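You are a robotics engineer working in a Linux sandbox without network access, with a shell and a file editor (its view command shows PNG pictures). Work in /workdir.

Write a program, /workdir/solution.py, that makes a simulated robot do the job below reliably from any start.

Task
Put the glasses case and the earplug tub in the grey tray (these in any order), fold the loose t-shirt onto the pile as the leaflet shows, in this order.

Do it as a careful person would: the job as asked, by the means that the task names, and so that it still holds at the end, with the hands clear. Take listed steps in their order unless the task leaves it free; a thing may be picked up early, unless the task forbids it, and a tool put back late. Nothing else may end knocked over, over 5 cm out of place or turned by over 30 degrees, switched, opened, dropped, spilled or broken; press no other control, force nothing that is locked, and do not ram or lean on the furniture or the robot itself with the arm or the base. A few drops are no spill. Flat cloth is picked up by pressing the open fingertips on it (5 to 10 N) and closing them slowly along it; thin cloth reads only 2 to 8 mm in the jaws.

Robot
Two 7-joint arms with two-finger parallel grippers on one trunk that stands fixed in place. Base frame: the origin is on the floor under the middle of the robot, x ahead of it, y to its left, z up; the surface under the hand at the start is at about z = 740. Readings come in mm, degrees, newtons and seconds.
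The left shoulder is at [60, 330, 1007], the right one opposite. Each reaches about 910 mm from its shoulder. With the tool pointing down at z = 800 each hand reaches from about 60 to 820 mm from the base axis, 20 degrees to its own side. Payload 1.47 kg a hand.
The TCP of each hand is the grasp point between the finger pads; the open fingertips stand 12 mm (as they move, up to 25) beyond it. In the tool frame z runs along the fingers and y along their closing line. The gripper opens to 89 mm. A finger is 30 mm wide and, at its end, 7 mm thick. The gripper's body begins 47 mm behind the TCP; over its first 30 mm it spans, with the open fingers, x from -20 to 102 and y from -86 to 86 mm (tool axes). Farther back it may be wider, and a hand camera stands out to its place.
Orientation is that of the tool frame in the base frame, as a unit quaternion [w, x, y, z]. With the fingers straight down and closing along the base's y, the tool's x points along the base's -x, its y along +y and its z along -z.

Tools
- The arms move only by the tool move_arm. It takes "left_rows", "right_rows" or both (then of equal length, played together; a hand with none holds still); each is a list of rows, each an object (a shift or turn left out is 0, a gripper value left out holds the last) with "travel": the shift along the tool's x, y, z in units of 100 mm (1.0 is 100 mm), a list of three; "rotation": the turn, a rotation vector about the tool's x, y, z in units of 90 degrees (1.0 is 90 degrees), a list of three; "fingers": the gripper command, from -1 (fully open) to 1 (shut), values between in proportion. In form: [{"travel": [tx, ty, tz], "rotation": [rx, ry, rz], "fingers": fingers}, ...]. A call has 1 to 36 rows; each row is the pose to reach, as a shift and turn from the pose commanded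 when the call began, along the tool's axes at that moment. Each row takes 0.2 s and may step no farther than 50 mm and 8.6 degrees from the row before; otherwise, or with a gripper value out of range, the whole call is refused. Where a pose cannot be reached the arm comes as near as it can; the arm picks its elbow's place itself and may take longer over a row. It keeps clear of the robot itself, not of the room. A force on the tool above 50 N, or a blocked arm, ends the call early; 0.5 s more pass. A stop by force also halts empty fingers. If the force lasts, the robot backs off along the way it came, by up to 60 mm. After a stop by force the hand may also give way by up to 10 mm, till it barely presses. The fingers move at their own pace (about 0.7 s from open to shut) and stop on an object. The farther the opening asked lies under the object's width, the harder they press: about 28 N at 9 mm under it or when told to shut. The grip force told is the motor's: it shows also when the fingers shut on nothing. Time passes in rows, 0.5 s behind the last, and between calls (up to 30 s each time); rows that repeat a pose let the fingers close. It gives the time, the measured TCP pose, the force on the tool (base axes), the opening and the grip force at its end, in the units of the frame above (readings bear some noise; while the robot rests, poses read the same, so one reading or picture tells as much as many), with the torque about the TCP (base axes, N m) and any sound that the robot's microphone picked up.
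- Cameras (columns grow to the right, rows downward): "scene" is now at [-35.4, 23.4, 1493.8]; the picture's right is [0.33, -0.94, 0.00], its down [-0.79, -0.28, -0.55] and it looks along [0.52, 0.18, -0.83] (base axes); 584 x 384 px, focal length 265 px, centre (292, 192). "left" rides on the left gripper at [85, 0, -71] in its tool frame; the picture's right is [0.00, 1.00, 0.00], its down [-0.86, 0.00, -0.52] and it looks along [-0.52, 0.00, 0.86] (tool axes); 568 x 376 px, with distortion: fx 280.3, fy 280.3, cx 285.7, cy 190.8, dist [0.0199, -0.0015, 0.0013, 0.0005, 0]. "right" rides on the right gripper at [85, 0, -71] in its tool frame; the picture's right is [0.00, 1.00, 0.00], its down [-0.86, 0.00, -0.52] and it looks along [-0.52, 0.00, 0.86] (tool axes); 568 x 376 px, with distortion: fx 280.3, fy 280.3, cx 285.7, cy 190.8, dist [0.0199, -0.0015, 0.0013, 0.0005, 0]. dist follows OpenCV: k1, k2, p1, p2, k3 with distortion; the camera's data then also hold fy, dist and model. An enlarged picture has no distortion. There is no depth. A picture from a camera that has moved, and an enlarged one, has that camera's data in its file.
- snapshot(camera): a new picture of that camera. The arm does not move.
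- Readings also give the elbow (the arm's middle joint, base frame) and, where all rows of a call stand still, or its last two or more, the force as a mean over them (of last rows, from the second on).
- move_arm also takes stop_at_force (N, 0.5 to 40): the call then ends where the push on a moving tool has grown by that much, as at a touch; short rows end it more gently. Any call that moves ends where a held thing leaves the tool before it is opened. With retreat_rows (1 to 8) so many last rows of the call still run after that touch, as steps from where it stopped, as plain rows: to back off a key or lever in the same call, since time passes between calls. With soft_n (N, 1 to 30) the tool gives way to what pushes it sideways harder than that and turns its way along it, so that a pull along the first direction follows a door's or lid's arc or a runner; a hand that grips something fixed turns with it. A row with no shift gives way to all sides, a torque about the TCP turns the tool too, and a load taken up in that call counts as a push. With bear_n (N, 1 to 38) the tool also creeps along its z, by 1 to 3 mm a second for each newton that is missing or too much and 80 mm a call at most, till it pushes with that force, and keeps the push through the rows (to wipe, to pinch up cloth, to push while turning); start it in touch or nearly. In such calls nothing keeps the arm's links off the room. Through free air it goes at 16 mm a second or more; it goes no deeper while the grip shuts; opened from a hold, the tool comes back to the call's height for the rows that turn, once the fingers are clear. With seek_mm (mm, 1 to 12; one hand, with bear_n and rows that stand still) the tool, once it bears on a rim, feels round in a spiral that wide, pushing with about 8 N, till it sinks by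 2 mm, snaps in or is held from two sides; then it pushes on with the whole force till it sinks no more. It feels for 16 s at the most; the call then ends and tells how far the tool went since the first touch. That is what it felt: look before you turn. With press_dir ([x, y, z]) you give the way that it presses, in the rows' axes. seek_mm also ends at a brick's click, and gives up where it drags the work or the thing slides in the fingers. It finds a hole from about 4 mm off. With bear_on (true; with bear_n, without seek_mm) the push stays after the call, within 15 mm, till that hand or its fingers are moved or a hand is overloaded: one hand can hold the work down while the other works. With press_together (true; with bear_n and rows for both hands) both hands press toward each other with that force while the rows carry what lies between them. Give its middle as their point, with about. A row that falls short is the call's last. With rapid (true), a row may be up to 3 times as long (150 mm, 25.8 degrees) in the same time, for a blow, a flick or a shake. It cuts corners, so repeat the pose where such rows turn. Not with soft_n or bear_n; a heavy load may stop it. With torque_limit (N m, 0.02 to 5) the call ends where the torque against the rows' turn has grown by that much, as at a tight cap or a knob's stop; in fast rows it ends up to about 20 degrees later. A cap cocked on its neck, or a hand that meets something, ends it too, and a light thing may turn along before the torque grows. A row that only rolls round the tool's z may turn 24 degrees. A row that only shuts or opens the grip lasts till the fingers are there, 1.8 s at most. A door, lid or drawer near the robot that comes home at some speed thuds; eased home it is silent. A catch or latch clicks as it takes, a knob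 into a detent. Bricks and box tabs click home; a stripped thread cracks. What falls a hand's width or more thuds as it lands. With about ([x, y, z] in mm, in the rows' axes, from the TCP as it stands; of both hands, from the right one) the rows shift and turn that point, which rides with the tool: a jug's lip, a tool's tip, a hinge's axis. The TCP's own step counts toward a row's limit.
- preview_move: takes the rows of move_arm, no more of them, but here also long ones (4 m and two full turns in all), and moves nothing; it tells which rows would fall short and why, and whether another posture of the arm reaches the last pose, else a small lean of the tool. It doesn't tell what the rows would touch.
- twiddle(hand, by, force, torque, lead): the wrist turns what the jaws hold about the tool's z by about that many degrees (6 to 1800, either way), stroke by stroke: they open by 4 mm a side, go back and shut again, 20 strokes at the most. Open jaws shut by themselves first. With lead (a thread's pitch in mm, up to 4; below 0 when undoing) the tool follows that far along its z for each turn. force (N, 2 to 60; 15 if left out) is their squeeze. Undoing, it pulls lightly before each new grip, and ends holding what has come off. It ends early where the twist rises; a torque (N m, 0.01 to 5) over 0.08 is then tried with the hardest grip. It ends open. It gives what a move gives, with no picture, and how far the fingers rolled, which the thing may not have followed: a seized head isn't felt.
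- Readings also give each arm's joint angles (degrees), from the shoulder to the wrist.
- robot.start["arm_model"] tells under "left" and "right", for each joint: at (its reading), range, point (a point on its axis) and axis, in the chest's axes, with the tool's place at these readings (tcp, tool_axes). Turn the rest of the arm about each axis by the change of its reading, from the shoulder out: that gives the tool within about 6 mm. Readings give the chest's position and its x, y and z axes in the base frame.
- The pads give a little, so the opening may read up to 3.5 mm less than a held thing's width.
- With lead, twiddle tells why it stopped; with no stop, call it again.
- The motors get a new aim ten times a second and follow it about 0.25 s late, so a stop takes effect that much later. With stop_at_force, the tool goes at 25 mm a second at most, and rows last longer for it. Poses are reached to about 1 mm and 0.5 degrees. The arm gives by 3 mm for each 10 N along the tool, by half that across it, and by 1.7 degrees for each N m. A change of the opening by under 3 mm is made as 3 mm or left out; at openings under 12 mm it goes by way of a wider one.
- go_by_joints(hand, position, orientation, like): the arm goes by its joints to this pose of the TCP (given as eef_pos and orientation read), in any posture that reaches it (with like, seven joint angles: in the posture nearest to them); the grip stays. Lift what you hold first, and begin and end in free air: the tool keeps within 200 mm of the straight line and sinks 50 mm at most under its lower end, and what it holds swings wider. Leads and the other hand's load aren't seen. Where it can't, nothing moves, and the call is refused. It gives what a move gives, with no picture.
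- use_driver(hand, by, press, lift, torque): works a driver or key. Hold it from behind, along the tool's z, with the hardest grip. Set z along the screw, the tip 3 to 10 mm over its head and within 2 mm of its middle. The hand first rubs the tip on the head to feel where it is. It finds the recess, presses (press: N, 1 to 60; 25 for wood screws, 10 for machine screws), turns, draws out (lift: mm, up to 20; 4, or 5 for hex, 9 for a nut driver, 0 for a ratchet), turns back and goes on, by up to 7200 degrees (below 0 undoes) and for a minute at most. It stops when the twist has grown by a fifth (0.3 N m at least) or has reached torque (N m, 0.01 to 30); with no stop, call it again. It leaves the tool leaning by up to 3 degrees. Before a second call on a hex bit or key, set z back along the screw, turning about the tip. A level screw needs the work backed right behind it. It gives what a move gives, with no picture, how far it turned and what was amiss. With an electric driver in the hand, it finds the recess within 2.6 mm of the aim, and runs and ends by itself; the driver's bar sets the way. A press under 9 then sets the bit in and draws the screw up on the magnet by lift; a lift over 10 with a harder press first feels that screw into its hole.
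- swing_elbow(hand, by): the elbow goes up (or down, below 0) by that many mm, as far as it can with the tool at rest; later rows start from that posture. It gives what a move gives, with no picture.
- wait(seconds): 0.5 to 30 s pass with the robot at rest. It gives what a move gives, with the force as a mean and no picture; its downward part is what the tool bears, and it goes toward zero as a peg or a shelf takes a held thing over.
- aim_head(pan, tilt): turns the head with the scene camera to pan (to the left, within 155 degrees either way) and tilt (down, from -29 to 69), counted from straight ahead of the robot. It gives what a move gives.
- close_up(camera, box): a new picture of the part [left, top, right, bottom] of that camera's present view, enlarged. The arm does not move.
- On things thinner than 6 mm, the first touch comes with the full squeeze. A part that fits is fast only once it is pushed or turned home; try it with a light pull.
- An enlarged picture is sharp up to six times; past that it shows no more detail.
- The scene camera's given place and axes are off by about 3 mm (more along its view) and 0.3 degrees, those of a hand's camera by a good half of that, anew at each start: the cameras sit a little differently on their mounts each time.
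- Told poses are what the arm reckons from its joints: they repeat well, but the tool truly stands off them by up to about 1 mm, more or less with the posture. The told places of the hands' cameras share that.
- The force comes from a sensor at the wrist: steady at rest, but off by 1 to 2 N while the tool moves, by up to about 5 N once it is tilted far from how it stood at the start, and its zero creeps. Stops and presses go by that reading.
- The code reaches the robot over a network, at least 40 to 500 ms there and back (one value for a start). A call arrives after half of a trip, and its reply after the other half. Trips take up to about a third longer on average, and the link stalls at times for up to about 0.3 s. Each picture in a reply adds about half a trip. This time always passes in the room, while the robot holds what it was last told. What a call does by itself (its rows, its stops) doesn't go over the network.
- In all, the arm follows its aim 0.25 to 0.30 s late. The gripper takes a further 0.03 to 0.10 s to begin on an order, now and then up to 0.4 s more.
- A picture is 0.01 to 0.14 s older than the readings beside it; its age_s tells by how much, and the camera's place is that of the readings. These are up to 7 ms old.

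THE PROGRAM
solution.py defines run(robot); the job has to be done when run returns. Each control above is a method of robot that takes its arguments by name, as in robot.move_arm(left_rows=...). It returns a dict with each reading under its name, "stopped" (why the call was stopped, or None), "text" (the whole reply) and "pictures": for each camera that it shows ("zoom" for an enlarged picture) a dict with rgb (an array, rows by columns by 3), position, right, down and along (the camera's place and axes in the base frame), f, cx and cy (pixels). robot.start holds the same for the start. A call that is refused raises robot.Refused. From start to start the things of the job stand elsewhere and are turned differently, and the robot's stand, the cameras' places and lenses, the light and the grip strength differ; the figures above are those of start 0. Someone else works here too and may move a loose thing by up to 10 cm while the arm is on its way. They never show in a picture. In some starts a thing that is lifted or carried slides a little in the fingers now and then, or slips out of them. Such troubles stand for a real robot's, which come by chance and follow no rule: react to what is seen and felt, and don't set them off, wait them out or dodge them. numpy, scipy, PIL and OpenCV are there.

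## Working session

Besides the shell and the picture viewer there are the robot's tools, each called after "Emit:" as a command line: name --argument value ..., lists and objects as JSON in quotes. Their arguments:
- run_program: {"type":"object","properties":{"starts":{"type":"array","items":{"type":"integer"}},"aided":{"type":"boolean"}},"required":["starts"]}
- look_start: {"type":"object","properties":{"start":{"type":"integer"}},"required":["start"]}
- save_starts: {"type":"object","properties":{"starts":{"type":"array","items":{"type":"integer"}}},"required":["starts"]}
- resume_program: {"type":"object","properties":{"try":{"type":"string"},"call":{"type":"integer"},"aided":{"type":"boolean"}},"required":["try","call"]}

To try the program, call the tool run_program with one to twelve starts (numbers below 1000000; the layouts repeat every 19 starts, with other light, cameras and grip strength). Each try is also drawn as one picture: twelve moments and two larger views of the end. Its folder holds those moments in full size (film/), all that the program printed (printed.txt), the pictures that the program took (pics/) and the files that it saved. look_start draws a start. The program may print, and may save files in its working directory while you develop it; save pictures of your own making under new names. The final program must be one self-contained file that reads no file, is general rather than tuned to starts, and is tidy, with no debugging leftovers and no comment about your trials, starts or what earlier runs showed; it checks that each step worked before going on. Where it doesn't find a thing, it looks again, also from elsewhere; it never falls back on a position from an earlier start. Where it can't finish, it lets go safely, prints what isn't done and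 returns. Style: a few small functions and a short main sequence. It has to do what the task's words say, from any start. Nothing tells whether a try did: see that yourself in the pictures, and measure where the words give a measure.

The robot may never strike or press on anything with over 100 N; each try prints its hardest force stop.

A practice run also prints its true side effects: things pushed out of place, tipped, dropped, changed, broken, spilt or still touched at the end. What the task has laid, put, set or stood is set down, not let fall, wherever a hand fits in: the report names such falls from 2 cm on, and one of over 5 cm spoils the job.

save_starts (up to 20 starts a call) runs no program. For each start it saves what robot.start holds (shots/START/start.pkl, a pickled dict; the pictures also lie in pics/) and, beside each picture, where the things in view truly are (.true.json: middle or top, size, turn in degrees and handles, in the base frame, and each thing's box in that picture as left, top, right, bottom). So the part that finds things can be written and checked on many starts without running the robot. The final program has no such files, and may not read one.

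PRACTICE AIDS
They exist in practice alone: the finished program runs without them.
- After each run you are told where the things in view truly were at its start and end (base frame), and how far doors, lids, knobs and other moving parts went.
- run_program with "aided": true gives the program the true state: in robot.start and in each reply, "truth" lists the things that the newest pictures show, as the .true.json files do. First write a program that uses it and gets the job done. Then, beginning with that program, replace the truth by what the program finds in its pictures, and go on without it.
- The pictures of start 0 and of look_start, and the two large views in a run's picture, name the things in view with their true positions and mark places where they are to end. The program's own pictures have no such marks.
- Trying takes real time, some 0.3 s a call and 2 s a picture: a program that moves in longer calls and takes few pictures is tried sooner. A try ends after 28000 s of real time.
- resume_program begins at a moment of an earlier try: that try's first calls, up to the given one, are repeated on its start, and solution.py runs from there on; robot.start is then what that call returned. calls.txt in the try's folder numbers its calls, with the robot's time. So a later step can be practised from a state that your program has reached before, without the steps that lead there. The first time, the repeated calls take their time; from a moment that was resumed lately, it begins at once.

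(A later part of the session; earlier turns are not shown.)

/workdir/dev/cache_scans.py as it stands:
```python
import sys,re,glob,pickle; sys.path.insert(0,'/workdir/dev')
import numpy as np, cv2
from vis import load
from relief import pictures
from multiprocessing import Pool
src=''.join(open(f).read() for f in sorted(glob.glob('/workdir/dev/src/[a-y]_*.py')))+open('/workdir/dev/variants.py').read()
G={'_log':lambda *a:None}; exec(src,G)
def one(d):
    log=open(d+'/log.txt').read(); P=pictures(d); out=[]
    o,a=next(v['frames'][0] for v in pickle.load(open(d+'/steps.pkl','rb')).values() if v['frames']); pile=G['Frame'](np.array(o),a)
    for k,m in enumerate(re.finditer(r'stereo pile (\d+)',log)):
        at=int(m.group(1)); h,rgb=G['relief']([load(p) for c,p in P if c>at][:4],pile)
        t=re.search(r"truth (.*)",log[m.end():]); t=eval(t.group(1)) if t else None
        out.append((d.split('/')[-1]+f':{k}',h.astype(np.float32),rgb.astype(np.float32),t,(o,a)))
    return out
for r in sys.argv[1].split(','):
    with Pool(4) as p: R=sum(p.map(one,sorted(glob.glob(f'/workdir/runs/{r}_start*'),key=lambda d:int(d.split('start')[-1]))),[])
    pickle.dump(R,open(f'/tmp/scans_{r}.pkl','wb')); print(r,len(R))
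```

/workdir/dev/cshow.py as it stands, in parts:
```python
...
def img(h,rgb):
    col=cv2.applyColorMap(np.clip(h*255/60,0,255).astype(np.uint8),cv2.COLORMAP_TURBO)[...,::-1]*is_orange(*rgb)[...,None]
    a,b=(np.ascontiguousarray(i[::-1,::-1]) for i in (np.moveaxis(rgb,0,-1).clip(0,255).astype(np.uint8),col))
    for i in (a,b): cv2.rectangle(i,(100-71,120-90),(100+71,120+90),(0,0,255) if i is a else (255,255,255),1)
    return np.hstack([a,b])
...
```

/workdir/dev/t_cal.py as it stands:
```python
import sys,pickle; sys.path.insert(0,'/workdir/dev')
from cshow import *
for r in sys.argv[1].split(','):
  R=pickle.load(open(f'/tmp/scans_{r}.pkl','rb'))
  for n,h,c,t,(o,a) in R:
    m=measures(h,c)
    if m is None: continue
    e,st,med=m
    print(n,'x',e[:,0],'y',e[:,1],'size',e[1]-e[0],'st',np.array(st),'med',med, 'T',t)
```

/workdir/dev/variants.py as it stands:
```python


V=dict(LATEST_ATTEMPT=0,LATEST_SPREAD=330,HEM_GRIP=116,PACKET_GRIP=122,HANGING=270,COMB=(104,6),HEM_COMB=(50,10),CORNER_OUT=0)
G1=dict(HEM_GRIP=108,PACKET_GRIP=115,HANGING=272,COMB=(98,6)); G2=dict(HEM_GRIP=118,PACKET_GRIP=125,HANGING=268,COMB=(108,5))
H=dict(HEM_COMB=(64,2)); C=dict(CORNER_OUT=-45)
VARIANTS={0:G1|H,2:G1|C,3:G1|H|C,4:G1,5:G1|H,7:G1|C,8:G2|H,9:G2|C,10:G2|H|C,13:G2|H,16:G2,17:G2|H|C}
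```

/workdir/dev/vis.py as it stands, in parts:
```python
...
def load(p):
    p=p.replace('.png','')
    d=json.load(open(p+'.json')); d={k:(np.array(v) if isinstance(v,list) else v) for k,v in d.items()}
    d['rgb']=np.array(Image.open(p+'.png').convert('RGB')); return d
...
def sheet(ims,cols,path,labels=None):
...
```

Emit:
run_program --starts '[0,2,3,4,5,7,8,9,10,13,16,17]' --aided true

```text
start 0: the program ran to its end; ended at 450 s after 218 calls; force stops 0; side effects: none; picture: runs/043_start0/film.png
truly, at the start (base frame, mm): glasses case middle [378.0, -100.0, 799.0], turned -78.0 degrees; grey tray inside top [718.0, -80.0, 744.0], turned -90.0 degrees; earplug tub middle [488.0, -80.0, 796.0], turned -90.0 degrees; orange work t-shirt middle [486.0, 316.0, 761.0], its own corners (two of the hem, then the upper outer ends) [[383.0, 340.0, 761.0], [433.0, 302.0, 759.0], [383.0, 331.0, 741.0], [348.0, 510.0, 741.0]], the middle of its top edge [558.0, 447.0, 741.0], 25% lying open; folded work t-shirt middle [452.0, -114.0, 769.0], turned -89.0 degrees; folded work t-shirt middle [469.0, -109.0, 749.0], turned -91.0 degrees
truly, at the end (base frame, mm): glasses case middle [714.0, -116.0, 764.0], turned -90.0 degrees; grey tray inside top [718.0, -80.0, 744.0], turned -90.0 degrees; earplug tub middle [712.0, 4.0, 761.0], turned -11.0 degrees; orange work t-shirt middle [486.0, -100.0, 796.0], its own corners (two of the hem, then the upper outer ends) [[546.0, -34.0, 842.0], [588.0, -170.0, 802.0], [498.0, -75.0, 790.0], [546.0, -69.0, 833.0]], the middle of its top edge [489.0, -169.0, 802.0], 24% lying open; folded work t-shirt middle [452.0, -114.0, 769.0], turned -89.0 degrees; folded work t-shirt middle [469.0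, -109.0, 749.0], turned -91.0 degrees; grey tray middle [718.0, -80.0, 755.0], turned -90.0 degrees
Setback with the t-shirt: it came apart on the pile.
Giving up: the t-shirt does not lie neatly on the pile. Not done: t-shirt onto the pile.
rt 2505 calls 218

start 2: the program ran to its end; ended at 651 s after 296 calls; force stops 0; side effects: none; picture: runs/043_start2/film.png
truly, at the start (base frame, mm): glasses case middle [478.0, -200.0, 799.0], turned -78.0 degrees; grey tray inside top [818.0, -180.0, 744.0], turned -90.0 degrees; earplug tub middle [588.0, -180.0, 796.0], turned -90.0 degrees; orange work t-shirt middle [664.0, 274.0, 761.0], its own corners (two of the hem, then the upper outer ends) [[560.0, 276.0, 761.0], [615.0, 249.0, 759.0], [561.0, 267.0, 741.0], [489.0, 434.0, 741.0]], the middle of its top edge [707.0, 418.0, 741.0], 25% lying open; folded work t-shirt middle [552.0, -214.0, 769.0], turned -89.0 degrees; folded work t-shirt middle [569.0, -209.0, 749.0], turned -91.0 degrees
truly, at the end (base frame, mm): glasses case middle [810.0, -216.0, 764.0], turned -92.0 degrees; grey tray inside top [818.0, -180.0, 744.0], turned -90.0 degrees; earplug tub middle [814.0, -93.0, 761.0], turned -15.0 degrees; orange work t-shirt middle [560.0, -209.0, 792.0], its own corners (two of the hem, then the upper outer ends) [[729.0, -157.0, 789.0], [679.0, -243.0, 790.0], [538.0, -178.0, 791.0], [657.0, -94.0, 786.0]], the middle of its top edge [725.0, -210.0, 782.0], 26% lying open; folded work t-shirt middle [552.0, -214.0, 769.0], turned -89.0 degrees; folded work t-shirt middle [569.0, -209.0, 749.0], turned -91.0 degrees
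Done.
rt 3199 calls 296

start 3: the program ran to its end; ended at 491 s after 256 calls; force stops 0; side effects: none; picture: runs/043_start3/film.png
truly, at the start (base frame, mm): glasses case middle [378.0, -250.0, 799.0], turned -78.0 degrees; grey tray inside top [718.0, -230.0, 744.0], turned -90.0 degrees; earplug tub middle [488.0, -230.0, 796.0], turned -90.0 degrees; orange work t-shirt middle [500.0, 237.0, 761.0], its own corners (two of the hem, then the upper outer ends) [[409.0, 288.0, 761.0], [445.0, 238.0, 759.0], [406.0, 280.0, 741.0], [422.0, 461.0, 741.0]], the middle of its top edge [606.0, 343.0, 741.0], 25% lying open; folded work t-shirt middle [452.0, -264.0, 769.0], turned -89.0 degrees; folded work t-shirt middle [469.0, -259.0, 749.0], turned -91.0 degrees; grey tray middle [718.0, -230.0, 755.0], turned -90.0 degrees
truly, at the end (base frame, mm): glasses case middle [719.0, -266.0, 764.0], turned -90.0 degrees; grey tray inside top [718.0, -230.0, 744.0], turned -90.0 degrees; earplug tub middle [720.0, -147.0, 761.0], turned -12.0 degrees; orange work t-shirt middle [453.0, -250.0, 790.0], its own corners (two of the hem, then the upper outer ends) [[589.0, -189.0, 793.0], [594.0, -298.0, 786.0], [448.0, -223.0, 793.0], [545.0, -157.0, 789.0]], the middle of its top edge [629.0, -249.0, 781.0], 28% lying open; folded work t-shirt middle [452.0, -264.0, 769.0], turned -89.0 degrees; folded work t-shirt middle [469.0, -259.0, 749.0], turned -91.0 degrees; grey tray middle [718.0, -230.0, 755.0], turned -90.0 degrees
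Done.
rt 2925 calls 256

start 4: the program ran to its end; ended at 552 s after 303 calls; force stops 0; side effects: none; picture: runs/043_start4/film.png
truly, at the start (base frame, mm): glasses case middle [328.0, -200.0, 799.0], turned -78.0 degrees; grey tray inside top [668.0, -180.0, 744.0], turned -90.0 degrees; earplug tub middle [438.0, -180.0, 796.0], turned -90.0 degrees; orange work t-shirt middle [438.0, 301.0, 761.0], its own corners (two of the hem, then the upper outer ends) [[339.0, 336.0, 761.0], [383.0, 293.0, 759.0], [338.0, 327.0, 741.0], [321.0, 508.0, 741.0]], the middle of its top edge [524.0, 424.0, 741.0], 25% lying open; folded work t-shirt middle [402.0, -214.0, 769.0], turned -89.0 degrees; folded work t-shirt middle [419.0, -209.0, 749.0], turned -91.0 degrees
truly, at the end (base frame, mm): glasses case middle [667.0, -217.0, 764.0], turned -90.0 degrees; grey tray inside top [668.0, -180.0, 744.0], turned -90.0 degrees; earplug tub middle [667.0, -97.0, 761.0], turned -11.0 degrees; orange work t-shirt middle [393.0, -203.0, 793.0], its own corners (two of the hem, then the upper outer ends) [[546.0, -161.0, 784.0], [501.0, -245.0, 789.0], [369.0, -178.0, 802.0], [486.0, -124.0, 794.0]], the middle of its top edge [569.0, -196.0, 781.0], 27% lying open; folded work t-shirt middle [402.0, -214.0, 769.0], turned -89.0 degrees; folded work t-shirt middle [419.0, -209.0, 749.0], turned -91.0 degrees; grey tray middle [668.0, -180.0, 755.0], turned -90.0 degrees; t-shirt leaflet middle [839.0, -235.0, 873.0], turned -90.0 degrees
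Done.
rt 3109 calls 303

start 5: the program ran to its end; ended at 792 s after 369 calls; force stops 0; side effects: none; picture: runs/043_start5/film.png
truly, at the start (base frame, mm): glasses case middle [377.0, -197.0, 799.0], turned -77.0 degrees; grey tray inside top [718.0, -180.0, 744.0], turned -90.0 degrees; earplug tub middle [487.0, -176.0, 796.0], turned -89.0 degrees; orange work t-shirt middle [536.0, 233.0, 761.0], its own corners (two of the hem, then the upper outer ends) [[438.0, 270.0, 761.0], [481.0, 226.0, 759.0], [437.0, 262.0, 741.0], [426.0, 444.0, 741.0]], the middle of its top edge [625.0, 354.0, 741.0], 25% lying open; folded work t-shirt middle [451.0, -210.0, 769.0], turned -88.0 degrees; folded work t-shirt middle [468.0, -204.0, 749.0], turned -91.0 degrees; grey tray middle [718.0, -180.0, 755.0], turned -90.0 degrees
truly, at the end (base frame, mm): glasses case middle [716.0, -216.0, 764.0], turned -90.0 degrees; grey tray inside top [718.0, -180.0, 744.0], turned -90.0 degrees; earplug tub middle [717.0, -97.0, 761.0], turned -12.0 degrees; orange work t-shirt middle [434.0, -204.0, 791.0], its own corners (two of the hem, then the upper outer ends) [[585.0, -128.0, 781.0], [574.0, -294.0, 784.0], [445.0, -158.0, 803.0], [511.0, -129.0, 793.0]], the middle of its top edge [604.0, -206.0, 781.0], 28% lying open; folded work t-shirt middle [451.0, -210.0, 769.0], turned -88.0 degrees; folded work t-shirt middle [468.0, -204.0, 749.0], turned -91.0 degrees; grey tray middle [718.0, -180.0, 755.0], turned -90.0 degrees
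Done.
rt 3941 calls 369

start 7: the program ran to its end; ended at 471 s after 227 calls; force stops 0; side effects: none; picture: runs/043_start7/film.png
truly, at the start (base frame, mm): glasses case middle [328.0, -200.0, 799.0], turned -78.0 degrees; grey tray inside top [668.0, -180.0, 744.0], turned -90.0 degrees; earplug tub middle [438.0, -180.0, 796.0], turned -90.0 degrees; orange work t-shirt middle [420.0, 316.0, 761.0], its own corners (two of the hem, then the upper outer ends) [[324.0, 358.0, 761.0], [366.0, 312.0, 759.0], [323.0, 350.0, 741.0], [321.0, 532.0, 741.0]], the middle of its top edge [516.0, 432.0, 741.0], 25% lying open; folded work t-shirt middle [402.0, -214.0, 769.0], turned -89.0 degrees; folded work t-shirt middle [419.0, -209.0, 749.0], turned -91.0 degrees; grey tray middle [668.0, -180.0, 755.0], turned -90.0 degrees
truly, at the end (base frame, mm): glasses case middle [670.0, -218.0, 764.0], turned -90.0 degrees; grey tray inside top [668.0, -180.0, 744.0], turned -90.0 degrees; earplug tub middle [668.0, -96.0, 761.0], turned -11.0 degrees; orange work t-shirt middle [485.0, 415.0, 748.0], its own corners (two of the hem, then the upper outer ends) [[716.0, 101.0, 742.0], [423.0, 48.0, 747.0], [526.0, 556.0, 745.0], [543.0, 639.0, 757.0]], the middle of its top edge [447.0, 716.0, 742.0], 60% lying open; folded work t-shirt middle [402.0, -214.0, 769.0], turned -89.0 degrees; folded work t-shirt middle [419.0, -209.0, 749.0], turned -91.0 degrees; grey tray middle [668.0, -180.0, 755.0], turned -90.0 degrees
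Setback with the t-shirt: the shirt, 683 by 394, is not a straight strip.
Giving up: the t-shirt does not lie neatly on the pile. Not done: t-shirt onto the pile.
rt 2587 calls 227

start 8: the program ran to its end; ended at 508 s after 277 calls; force stops 0; side effects: none; picture: runs/043_start8/film.png
truly, at the start (base frame, mm): glasses case middle [328.0, -248.0, 799.0], turned -78.0 degrees; grey tray inside top [668.0, -230.0, 744.0], turned -90.0 degrees; earplug tub middle [438.0, -228.0, 796.0], turned -90.0 degrees; orange work t-shirt middle [462.0, 264.0, 761.0], its own corners (two of the hem, then the upper outer ends) [[357.0, 268.0, 761.0], [412.0, 240.0, 759.0], [358.0, 260.0, 741.0], [290.0, 428.0, 741.0]], the middle of its top edge [508.0, 406.0, 741.0], 25% lying open; folded work t-shirt middle [401.0, -262.0, 769.0], turned -89.0 degrees; folded work t-shirt middle [419.0, -257.0, 749.0], turned -91.0 degrees; grey tray middle [668.0, -230.0, 755.0], turned -90.0 degrees
truly, at the end (base frame, mm): glasses case middle [667.0, -266.0, 764.0], turned -89.0 degrees; grey tray inside top [668.0, -230.0, 744.0], turned -90.0 degrees; earplug tub middle [666.0, -145.0, 761.0], turned -12.0 degrees; orange work t-shirt middle [417.0, -256.0, 791.0], its own corners (two of the hem, then the upper outer ends) [[518.0, -179.0, 792.0], [517.0, -298.0, 787.0], [420.0, -226.0, 787.0], [513.0, -189.0, 800.0]], the middle of its top edge [594.0, -258.0, 768.0], 28% lying open; folded work t-shirt middle [402.0, -262.0, 769.0], turned -89.0 degrees; folded work t-shirt middle [419.0, -257.0, 749.0], turned -91.0 degrees; grey tray middle [668.0, -230.0, 755.0], turned -90.0 degrees
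Setback with the t-shirt: it came apart on the pile.
Giving up: the t-shirt does not lie neatly on the pile. Not done: t-shirt onto the pile.
rt 2780 calls 277

start 9: the program ran to its end; ended at 571 s after 286 calls; force stops 0; side effects: none; picture: runs/043_start9/film.png
truly, at the start (base frame, mm): glasses case middle [328.0, -250.0, 799.0], turned -78.0 degrees; grey tray inside top [668.0, -230.0, 744.0], turned -90.0 degrees; earplug tub middle [438.0, -230.0, 796.0], turned -90.0 degrees; orange work t-shirt middle [467.0, 276.0, 761.0], its own corners (two of the hem, then the upper outer ends) [[363.0, 288.0, 761.0], [416.0, 256.0, 759.0], [364.0, 279.0, 741.0], [308.0, 453.0, 741.0]], the middle of its top edge [524.0, 415.0, 741.0], 25% lying open; folded work t-shirt middle [402.0, -264.0, 769.0], turned -89.0 degrees; folded work t-shirt middle [419.0, -259.0, 749.0], turned -91.0 degrees; grey tray middle [668.0, -230.0, 755.0], turned -90.0 degrees
truly, at the end (base frame, mm): glasses case middle [667.0, -268.0, 764.0], turned -90.0 degrees; grey tray inside top [668.0, -230.0, 744.0], turned -90.0 degrees; earplug tub middle [666.0, -149.0, 761.0], turned -12.0 degrees; orange work t-shirt middle [405.0, -267.0, 791.0], its own corners (two of the hem, then the upper outer ends) [[541.0, -211.0, 787.0], [512.0, -281.0, 788.0], [397.0, -232.0, 788.0], [501.0, -153.0, 788.0]], the middle of its top edge [590.0, -258.0, 778.0], 28% lying open; folded work t-shirt middle [402.0, -264.0, 769.0], turned -89.0 degrees; folded work t-shirt middle [419.0, -259.0, 749.0], turned -91.0 degrees; grey tray middle [668.0, -230.0, 755.0], turned -90.0 degrees
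Done.
rt 2985 calls 286

start 10: the program ran to its end; ended at 542 s after 284 calls; force stops 0; side effects: none; picture: runs/043_start10/film.png
truly, at the start (base frame, mm): glasses case middle [428.0, -250.0, 799.0], turned -78.0 degrees; grey tray inside top [768.0, -230.0, 744.0], turned -90.0 degrees; earplug tub middle [538.0, -230.0, 796.0], turned -90.0 degrees; orange work t-shirt middle [532.0, 211.0, 761.0], its own corners (two of the hem, then the upper outer ends) [[427.0, 216.0, 761.0], [482.0, 188.0, 759.0], [428.0, 208.0, 741.0], [362.0, 377.0, 741.0]], the middle of its top edge [580.0, 353.0, 741.0], 25% lying open; folded work t-shirt middle [502.0, -264.0, 769.0], turned -89.0 degrees; folded work t-shirt middle [519.0, -259.0, 749.0], turned -91.0 degrees
truly, at the end (base frame, mm): glasses case middle [766.0, -266.0, 764.0], turned -90.0 degrees; grey tray inside top [768.0, -230.0, 744.0], turned -90.0 degrees; earplug tub middle [793.0, -153.0, 761.0], turned -10.0 degrees; orange work t-shirt middle [504.0, -260.0, 790.0], its own corners (two of the hem, then the upper outer ends) [[651.0, -176.0, 787.0], [645.0, -328.0, 783.0], [504.0, -229.0, 784.0], [600.0, -174.0, 789.0]], the middle of its top edge [690.0, -248.0, 778.0], 29% lying open; folded work t-shirt middle [502.0, -264.0, 769.0], turned -89.0 degrees; folded work t-shirt middle [519.0, -259.0, 749.0], turned -91.0 degrees; grey tray middle [768.0, -230.0, 755.0], turned -90.0 degrees
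Done.
rt 2905 calls 284

start 13: the program ran to its end; ended at 645 s after 326 calls; force stops 0; side effects: none; picture: runs/043_start13/film.png
truly, at the start (base frame, mm): glasses case middle [428.0, -100.0, 799.0], turned -78.0 degrees; grey tray inside top [768.0, -80.0, 744.0], turned -90.0 degrees; earplug tub middle [538.0, -80.0, 796.0], turned -90.0 degrees; orange work t-shirt middle [578.0, 365.0, 761.0], its own corners (two of the hem, then the upper outer ends) [[476.0, 391.0, 761.0], [524.0, 352.0, 759.0], [476.0, 382.0, 741.0], [443.0, 562.0, 741.0]], the middle of its top edge [652.0, 495.0, 741.0], 25% lying open; folded work t-shirt middle [502.0, -114.0, 769.0], turned -89.0 degrees; folded work t-shirt middle [519.0, -109.0, 749.0], turned -91.0 degrees; grey tray middle [768.0, -80.0, 755.0], turned -90.0 degrees
truly, at the end (base frame, mm): glasses case middle [762.0, -115.0, 764.0], turned -91.0 degrees; grey tray inside top [768.0, -80.0, 744.0], turned -90.0 degrees; earplug tub middle [762.0, 6.0, 761.0], turned -13.0 degrees; orange work t-shirt middle [499.0, -110.0, 791.0], its own corners (two of the hem, then the upper outer ends) [[605.0, -11.0, 785.0], [630.0, -165.0, 781.0], [511.0, -79.0, 806.0], [612.0, -25.0, 789.0]], the middle of its top edge [688.0, -116.0, 779.0], 28% lying open; folded work t-shirt middle [502.0, -113.0, 769.0], turned -89.0 degrees; folded work t-shirt middle [519.0, -109.0, 749.0], turned -91.0 degrees
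Done.
rt 3401 calls 326

start 16: the program ran to its end; ended at 506 s after 278 calls; force stops 0; side effects: none; picture: runs/043_start16/film.png
truly, at the start (base frame, mm): glasses case middle [378.0, -200.0, 799.0], turned -78.0 degrees; grey tray inside top [718.0, -180.0, 744.0], turned -90.0 degrees; earplug tub middle [488.0, -180.0, 796.0], turned -90.0 degrees; orange work t-shirt middle [579.0, 282.0, 761.0], its own corners (two of the hem, then the upper outer ends) [[477.0, 309.0, 761.0], [525.0, 270.0, 759.0], [477.0, 300.0, 741.0], [446.0, 480.0, 741.0]], the middle of its top edge [655.0, 412.0, 741.0], 25% lying open; folded work t-shirt middle [452.0, -214.0, 769.0], turned -89.0 degrees; folded work t-shirt middle [469.0, -209.0, 749.0], turned -91.0 degrees
truly, at the end (base frame, mm): glasses case middle [717.0, -216.0, 764.0], turned -90.0 degrees; grey tray inside top [718.0, -180.0, 744.0], turned -90.0 degrees; earplug tub middle [717.0, -99.0, 761.0], turned -87.0 degrees; orange work t-shirt middle [456.0, -202.0, 791.0], its own corners (two of the hem, then the upper outer ends) [[594.0, -147.0, 787.0], [600.0, -241.0, 784.0], [453.0, -162.0, 800.0], [533.0, -139.0, 800.0]], the middle of its top edge [616.0, -207.0, 781.0], 27% lying open; folded work t-shirt middle [452.0, -214.0, 769.0], turned -89.0 degrees; folded work t-shirt middle [469.0, -209.0, 749.0], turned -91.0 degrees; grey tray middle [718.0, -180.0, 755.0], turned -90.0 degrees
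Done.
rt 2797 calls 278

start 17: the program ran to its end; ended at 409 s after 198 calls; force stops 0; side effects: none; picture: runs/043_start17/film.png
truly, at the start (base frame, mm): glasses case middle [327.0, -91.0, 799.0], turned -78.0 degrees; grey tray inside top [668.0, -80.0, 744.0], turned -90.0 degrees; earplug tub middle [437.0, -71.0, 796.0], turned -90.0 degrees; orange work t-shirt middle [417.0, 388.0, 761.0], its own corners (two of the hem, then the upper outer ends) [[324.0, 437.0, 761.0], [362.0, 388.0, 759.0], [322.0, 428.0, 741.0], [333.0, 610.0, 741.0]], the middle of its top edge [520.0, 496.0, 741.0], 25% lying open; folded work t-shirt middle [400.0, -105.0, 769.0], turned -89.0 degrees; folded work t-shirt middle [418.0, -99.0, 749.0], turned -91.0 degrees; grey tray middle [668.0, -80.0, 755.0], turned -90.0 degrees
truly, at the end (base frame, mm): glasses case middle [669.0, -117.0, 764.0], turned -90.0 degrees; grey tray inside top [668.0, -80.0, 744.0], turned -90.0 degrees; earplug tub middle [669.0, 3.0, 761.0], turned -12.0 degrees; orange work t-shirt middle [415.0, 490.0, 746.0], its own corners (two of the hem, then the upper outer ends) [[339.0, 87.0, 742.0], [518.0, 414.0, 742.0], [313.0, 861.0, 771.0], [700.0, 334.0, 744.0]], the middle of its top edge [571.0, 684.0, 742.0], 61% lying open; folded work t-shirt middle [400.0, -105.0, 769.0], turned -89.0 degrees; folded work t-shirt middle [418.0, -99.0, 749.0], turned -91.0 degrees; grey tray middle [668.0, -80.0, 755.0], turned -90.0 degrees
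Setback with the t-shirt: the shirt does not spread out.
Giving up: the t-shirt does not lie neatly on the pile. Not done: t-shirt onto the pile.
rt 2330 calls 198
```

```bash
cd /workdir; python3 dev/cache_scans.py 043; python3 dev/t_cal.py 043 | sed -E "s/'own_corners'.*'neck'/neck/" | cut -c1-170; python3 - <<'E'
import sys,pickle; sys.path.insert(0,'/workdir/dev')
from cshow import *
R=pickle.load(open('/tmp/scans_043.pkl','rb'))
keep=[r for i,r in enumerate(R) if r[0].endswith(':0') or i+1==len(R) or R[i+1][0].endswith(':0')]
sheet([img(h,c) for n,h,c,t,_ in keep],4,'/tmp/a.png',[r[0][9:] for r in keep])
E
```

```text
043 43
043_start0:0 x [-157.  187.] y [-157.  157.] size [344. 314.] st [21. 10. 30. 24.] med 28.0 T {'top_z': 855.0, neck: [489.0, -169.0, 802.0]}
043_start2:0 x [-179.  175.] y [-133.  141.] size [354. 274.] st [ 8.  8. 12. 16.] med 22.0 T {'top_z': 824.0, neck: [716.0, -204.0, 785.0]}
043_start2:1 x [-169.  181.] y [-131.  143.] size [350. 274.] st [ 4. 10.  4. 14.] med 22.0 T {'top_z': 817.0, neck: [718.0, -208.0, 781.0]}
043_start2:2 x [-169.  179.] y [-131.  143.] size [348. 274.] st [ 4. 10.  6. 12.] med 22.0 T {'top_z': 815.0, neck: [718.0, -208.0, 781.0]}
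043_start2:3 x [-167.  191.] y [-133.  145.] size [358. 278.] st [ 6. 10.  4. 18.] med 22.0 T {'top_z': 816.0, neck: [725.0, -210.0, 782.0]}
043_start2:4 x [-167.  189.] y [-129.  145.] size [356. 274.] st [ 2. 12.  4. 18.] med 22.0 T {'top_z': 815.0, neck: [725.0, -210.0, 782.0]}
043_start3:0 x [-175.  179.] y [-139.  157.] size [354. 296.] st [ 6. 10.  8. 24.] med 22.0 T {'top_z': 819.0, neck: [609.0, -239.0, 781.0]}
043_start3:1 x [-167.  177.] y [-143.  157.] size [344. 300.] st [ 6.  6.  2. 10.] med 22.0 T {'top_z': 813.0, neck: [619.0, -246.0, 781.0]}
043_start3:2 x [-169.  187.] y [-141.  159.] size [356. 300.] st [ 4. 10.  2. 14.] med 22.0 T {'top_z': 809.0, neck: [629.0, -249.0, 781.0]}
043_start4:0 x [-175.  169.] y [-143.  145.] size [344. 288.] st [ 5.  3.  6. 25.] med 24.0 T {'top_z': 822.0, neck: [547.0, -195.0, 781.0]}
043_start4:1 x [-169.  167.] y [-141.  147.] size [336. 288.] st [ 2.  4.  2. 21.] med 22.0 T {'top_z': 817.0, neck: [552.0, -198.0, 781.0]}
043_start4:2 x [-167.  173.] y [-141.  147.] size [340. 288.] st [10.  2.  2. 22.] med 24.0 T {'top_z': 817.0, neck: [555.0, -200.0, 781.0]}
043_start4:3 x [-169.  185.] y [-139.  145.] size [354. 284.] st [ 6.  2.  2. 30.] med 26.0 T {'top_z': 821.0, neck: [569.0, -199.0, 781.0]}
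043_start4:4 x [-167.  183.] y [-143.  147.] size [350. 290.] st [ 8.  2.  2. 34.] med 22.0 T {'top_z': 814.0, neck: [569.0, -196.0, 781.0]}
043_start5:0 x [-191.  163.] y [-149.  141.] size [354. 290.] st [ 2.  2. 14. 20.] med 28.0 T {'top_z': 824.0, neck: [590.0, -207.0, 781.0]}
043_start5:1 x [-177.  177.] y [-153.  143.] size [354. 296.] st [ 6.  4.  4. 30.] med 24.0 T {'top_z': 813.0, neck: [593.0, -208.0, 781.0]}
043_start5:2 x [-175.  181.] y [-151.  143.] size [356. 294.] st [ 4.  2.  8. 24.] med 24.0 T {'top_z': 813.0, neck: [605.0, -206.0, 781.0]}
043_start5:3 x [-177.  179.] y [-153.  145.] size [356. 298.] st [ 4.  4. 10. 24.] med 22.0 T {'top_z': 812.0, neck: [604.0, -207.0, 781.0]}
043_start5:4 x [-177.  181.] y [-153.  143.] size [358. 296.] st [ 4.  2. 10. 26.] med 22.0 T {'top_z': 813.0, neck: [604.0, -206.0, 781.0]}
043_start8:0 x [-167.  177.] y [-145.  147.] size [344. 292.] st [ 6.  2.  2. 19.] med 24.0 T {'top_z': 818.0, neck: [571.0, -251.0, 781.0]}
043_start8:1 x [-167.  175.] y [-143.  147.] size [342. 290.] st [ 4.  4.  2. 16.] med 22.0 T {'top_z': 812.0, neck: [581.0, -259.0, 781.0]}
043_start8:2 x [-169.  175.] y [-145.  145.] size [344. 290.] st [ 8.  2.  2. 12.] med 22.0 T {'top_z': 815.0, neck: [588.0, -259.0, 780.0]}
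043_start8:3 x [-165.  193.] y [-147.  145.] size [358. 292.] st [ 8.  0.  2. 26.] med 22.0 T {'top_z': 812.0, neck: [594.0, -258.0, 768.0]}
043_start9:0 x [-167.  189.] y [-149.  139.] size [356. 288.] st [ 8.  8.  2. 17.] med 26.0 T {'top_z': 829.0, neck: [589.0, -258.0, 777.0]}
043_start9:1 x [-167.  191.] y [-151.  139.] size [358. 290.] st [ 6. 12.  2. 20.] med 22.0 T {'top_z': 817.0, neck: [590.0, -258.0, 777.0]}
043_start9:2 x [-169.  191.] y [-151.  137.] size [360. 288.] st [ 6. 10.  4. 20.] med 22.0 T {'top_z': 814.0, neck: [590.0, -258.0, 778.0]}
043_start9:3 x [-169.  191.] y [-151.  137.] size [360. 288.] st [ 6.  8.  6. 19.] med 24.0 T {'top_z': 814.0, neck: [590.0, -258.0, 778.0]}
043_start9:4 x [-167.  193.] y [-153.  139.] size [360. 292.] st [ 9. 10.  4. 22.] med 24.0 T {'top_z': 814.0, neck: [590.0, -258.0, 778.0]}
043_start10:0 x [-175.  183.] y [-151.  151.] size [358. 302.] st [ 4.  6. 10. 12.] med 22.0 T {'top_z': 816.0, neck: [678.0, -245.0, 781.0]}
043_start10:1 x [-175.  181.] y [-153.  151.] size [356. 304.] st [ 6.  6. 10. 12.] med 22.0 T {'top_z': 811.0, neck: [678.0, -245.0, 781.0]}
043_start10:2 x [-173.  181.] y [-155.  151.] size [354. 306.] st [ 8.  8.  8. 18.] med 18.0 T {'top_z': 811.0, neck: [678.0, -246.0, 781.0]}
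043_start10:3 x [-167.  185.] y [-149.  149.] size [352. 298.] st [ 6.  6.  2. 20.] med 18.0 T {'top_z': 810.0, neck: [690.0, -248.0, 778.0]}
043_start10:4 x [-167.  185.] y [-153.  149.] size [352. 302.] st [ 6.  4.  2. 18.] med 20.0 T {'top_z': 809.0, neck: [690.0, -248.0, 778.0]}
043_start13:0 x [-177.  159.] y [-141.  147.] size [336. 288.] st [ 4. 12.  9. 10.] med 30.0 T {'top_z': 828.0, neck: [615.0, -111.0, 801.0]}
043_start13:1 x [-175.  175.] y [-143.  147.] size [350. 290.] st [ 8. 16.  8. 14.] med 28.0 T {'top_z': 834.0, neck: [671.0, -116.0, 781.0]}
043_start13:2 x [-167.  181.] y [-143.  147.] size [348. 290.] st [ 6. 13.  2. 14.] med 24.0 T {'top_z': 818.0, neck: [687.0, -116.0, 779.0]}
043_start13:3 x [-169.  183.] y [-143.  143.] size [352. 286.] st [ 6. 10.  4. 18.] med 24.0 T {'top_z': 815.0, neck: [688.0, -116.0, 779.0]}
043_start13:4 x [-167.  179.] y [-141.  145.] size [346. 286.] st [ 4. 14.  2. 22.] med 22.0 T {'top_z': 814.0, neck: [688.0, -116.0, 779.0]}
043_start13:5 x [-167.  179.] y [-145.  143.] size [346. 288.] st [ 8.  8.  2. 15.] med 24.0 T {'top_z': 814.0, neck: [688.0, -116.0, 779.0]}
043_start16:0 x [-167.  181.] y [-141.  149.] size [348. 290.] st [ 4.  2.  2. 26.] med 20.0 T {'top_z': 827.0, neck: [612.0, -207.0, 787.0]}
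043_start16:1 x [-167.  177.] y [-143.  149.] size [344. 292.] st [ 6.  2.  2. 28.] med 20.0 T {'top_z': 818.0, neck: [610.0, -205.0, 781.0]}
043_start16:2 x [-167.  171.] y [-145.  149.] size [338. 294.] st [ 8.  2.  4. 16.] med 20.0 T {'top_z': 811.0, neck: [615.0, -207.0, 781.0]}
043_start16:3 x [-165.  177.] y [-143.  149.] size [342. 292.] st [ 6.  4.  2. 22.] med 18.0 T {'top_z': 812.0, neck: [616.0, -207.0, 781.0]}
```

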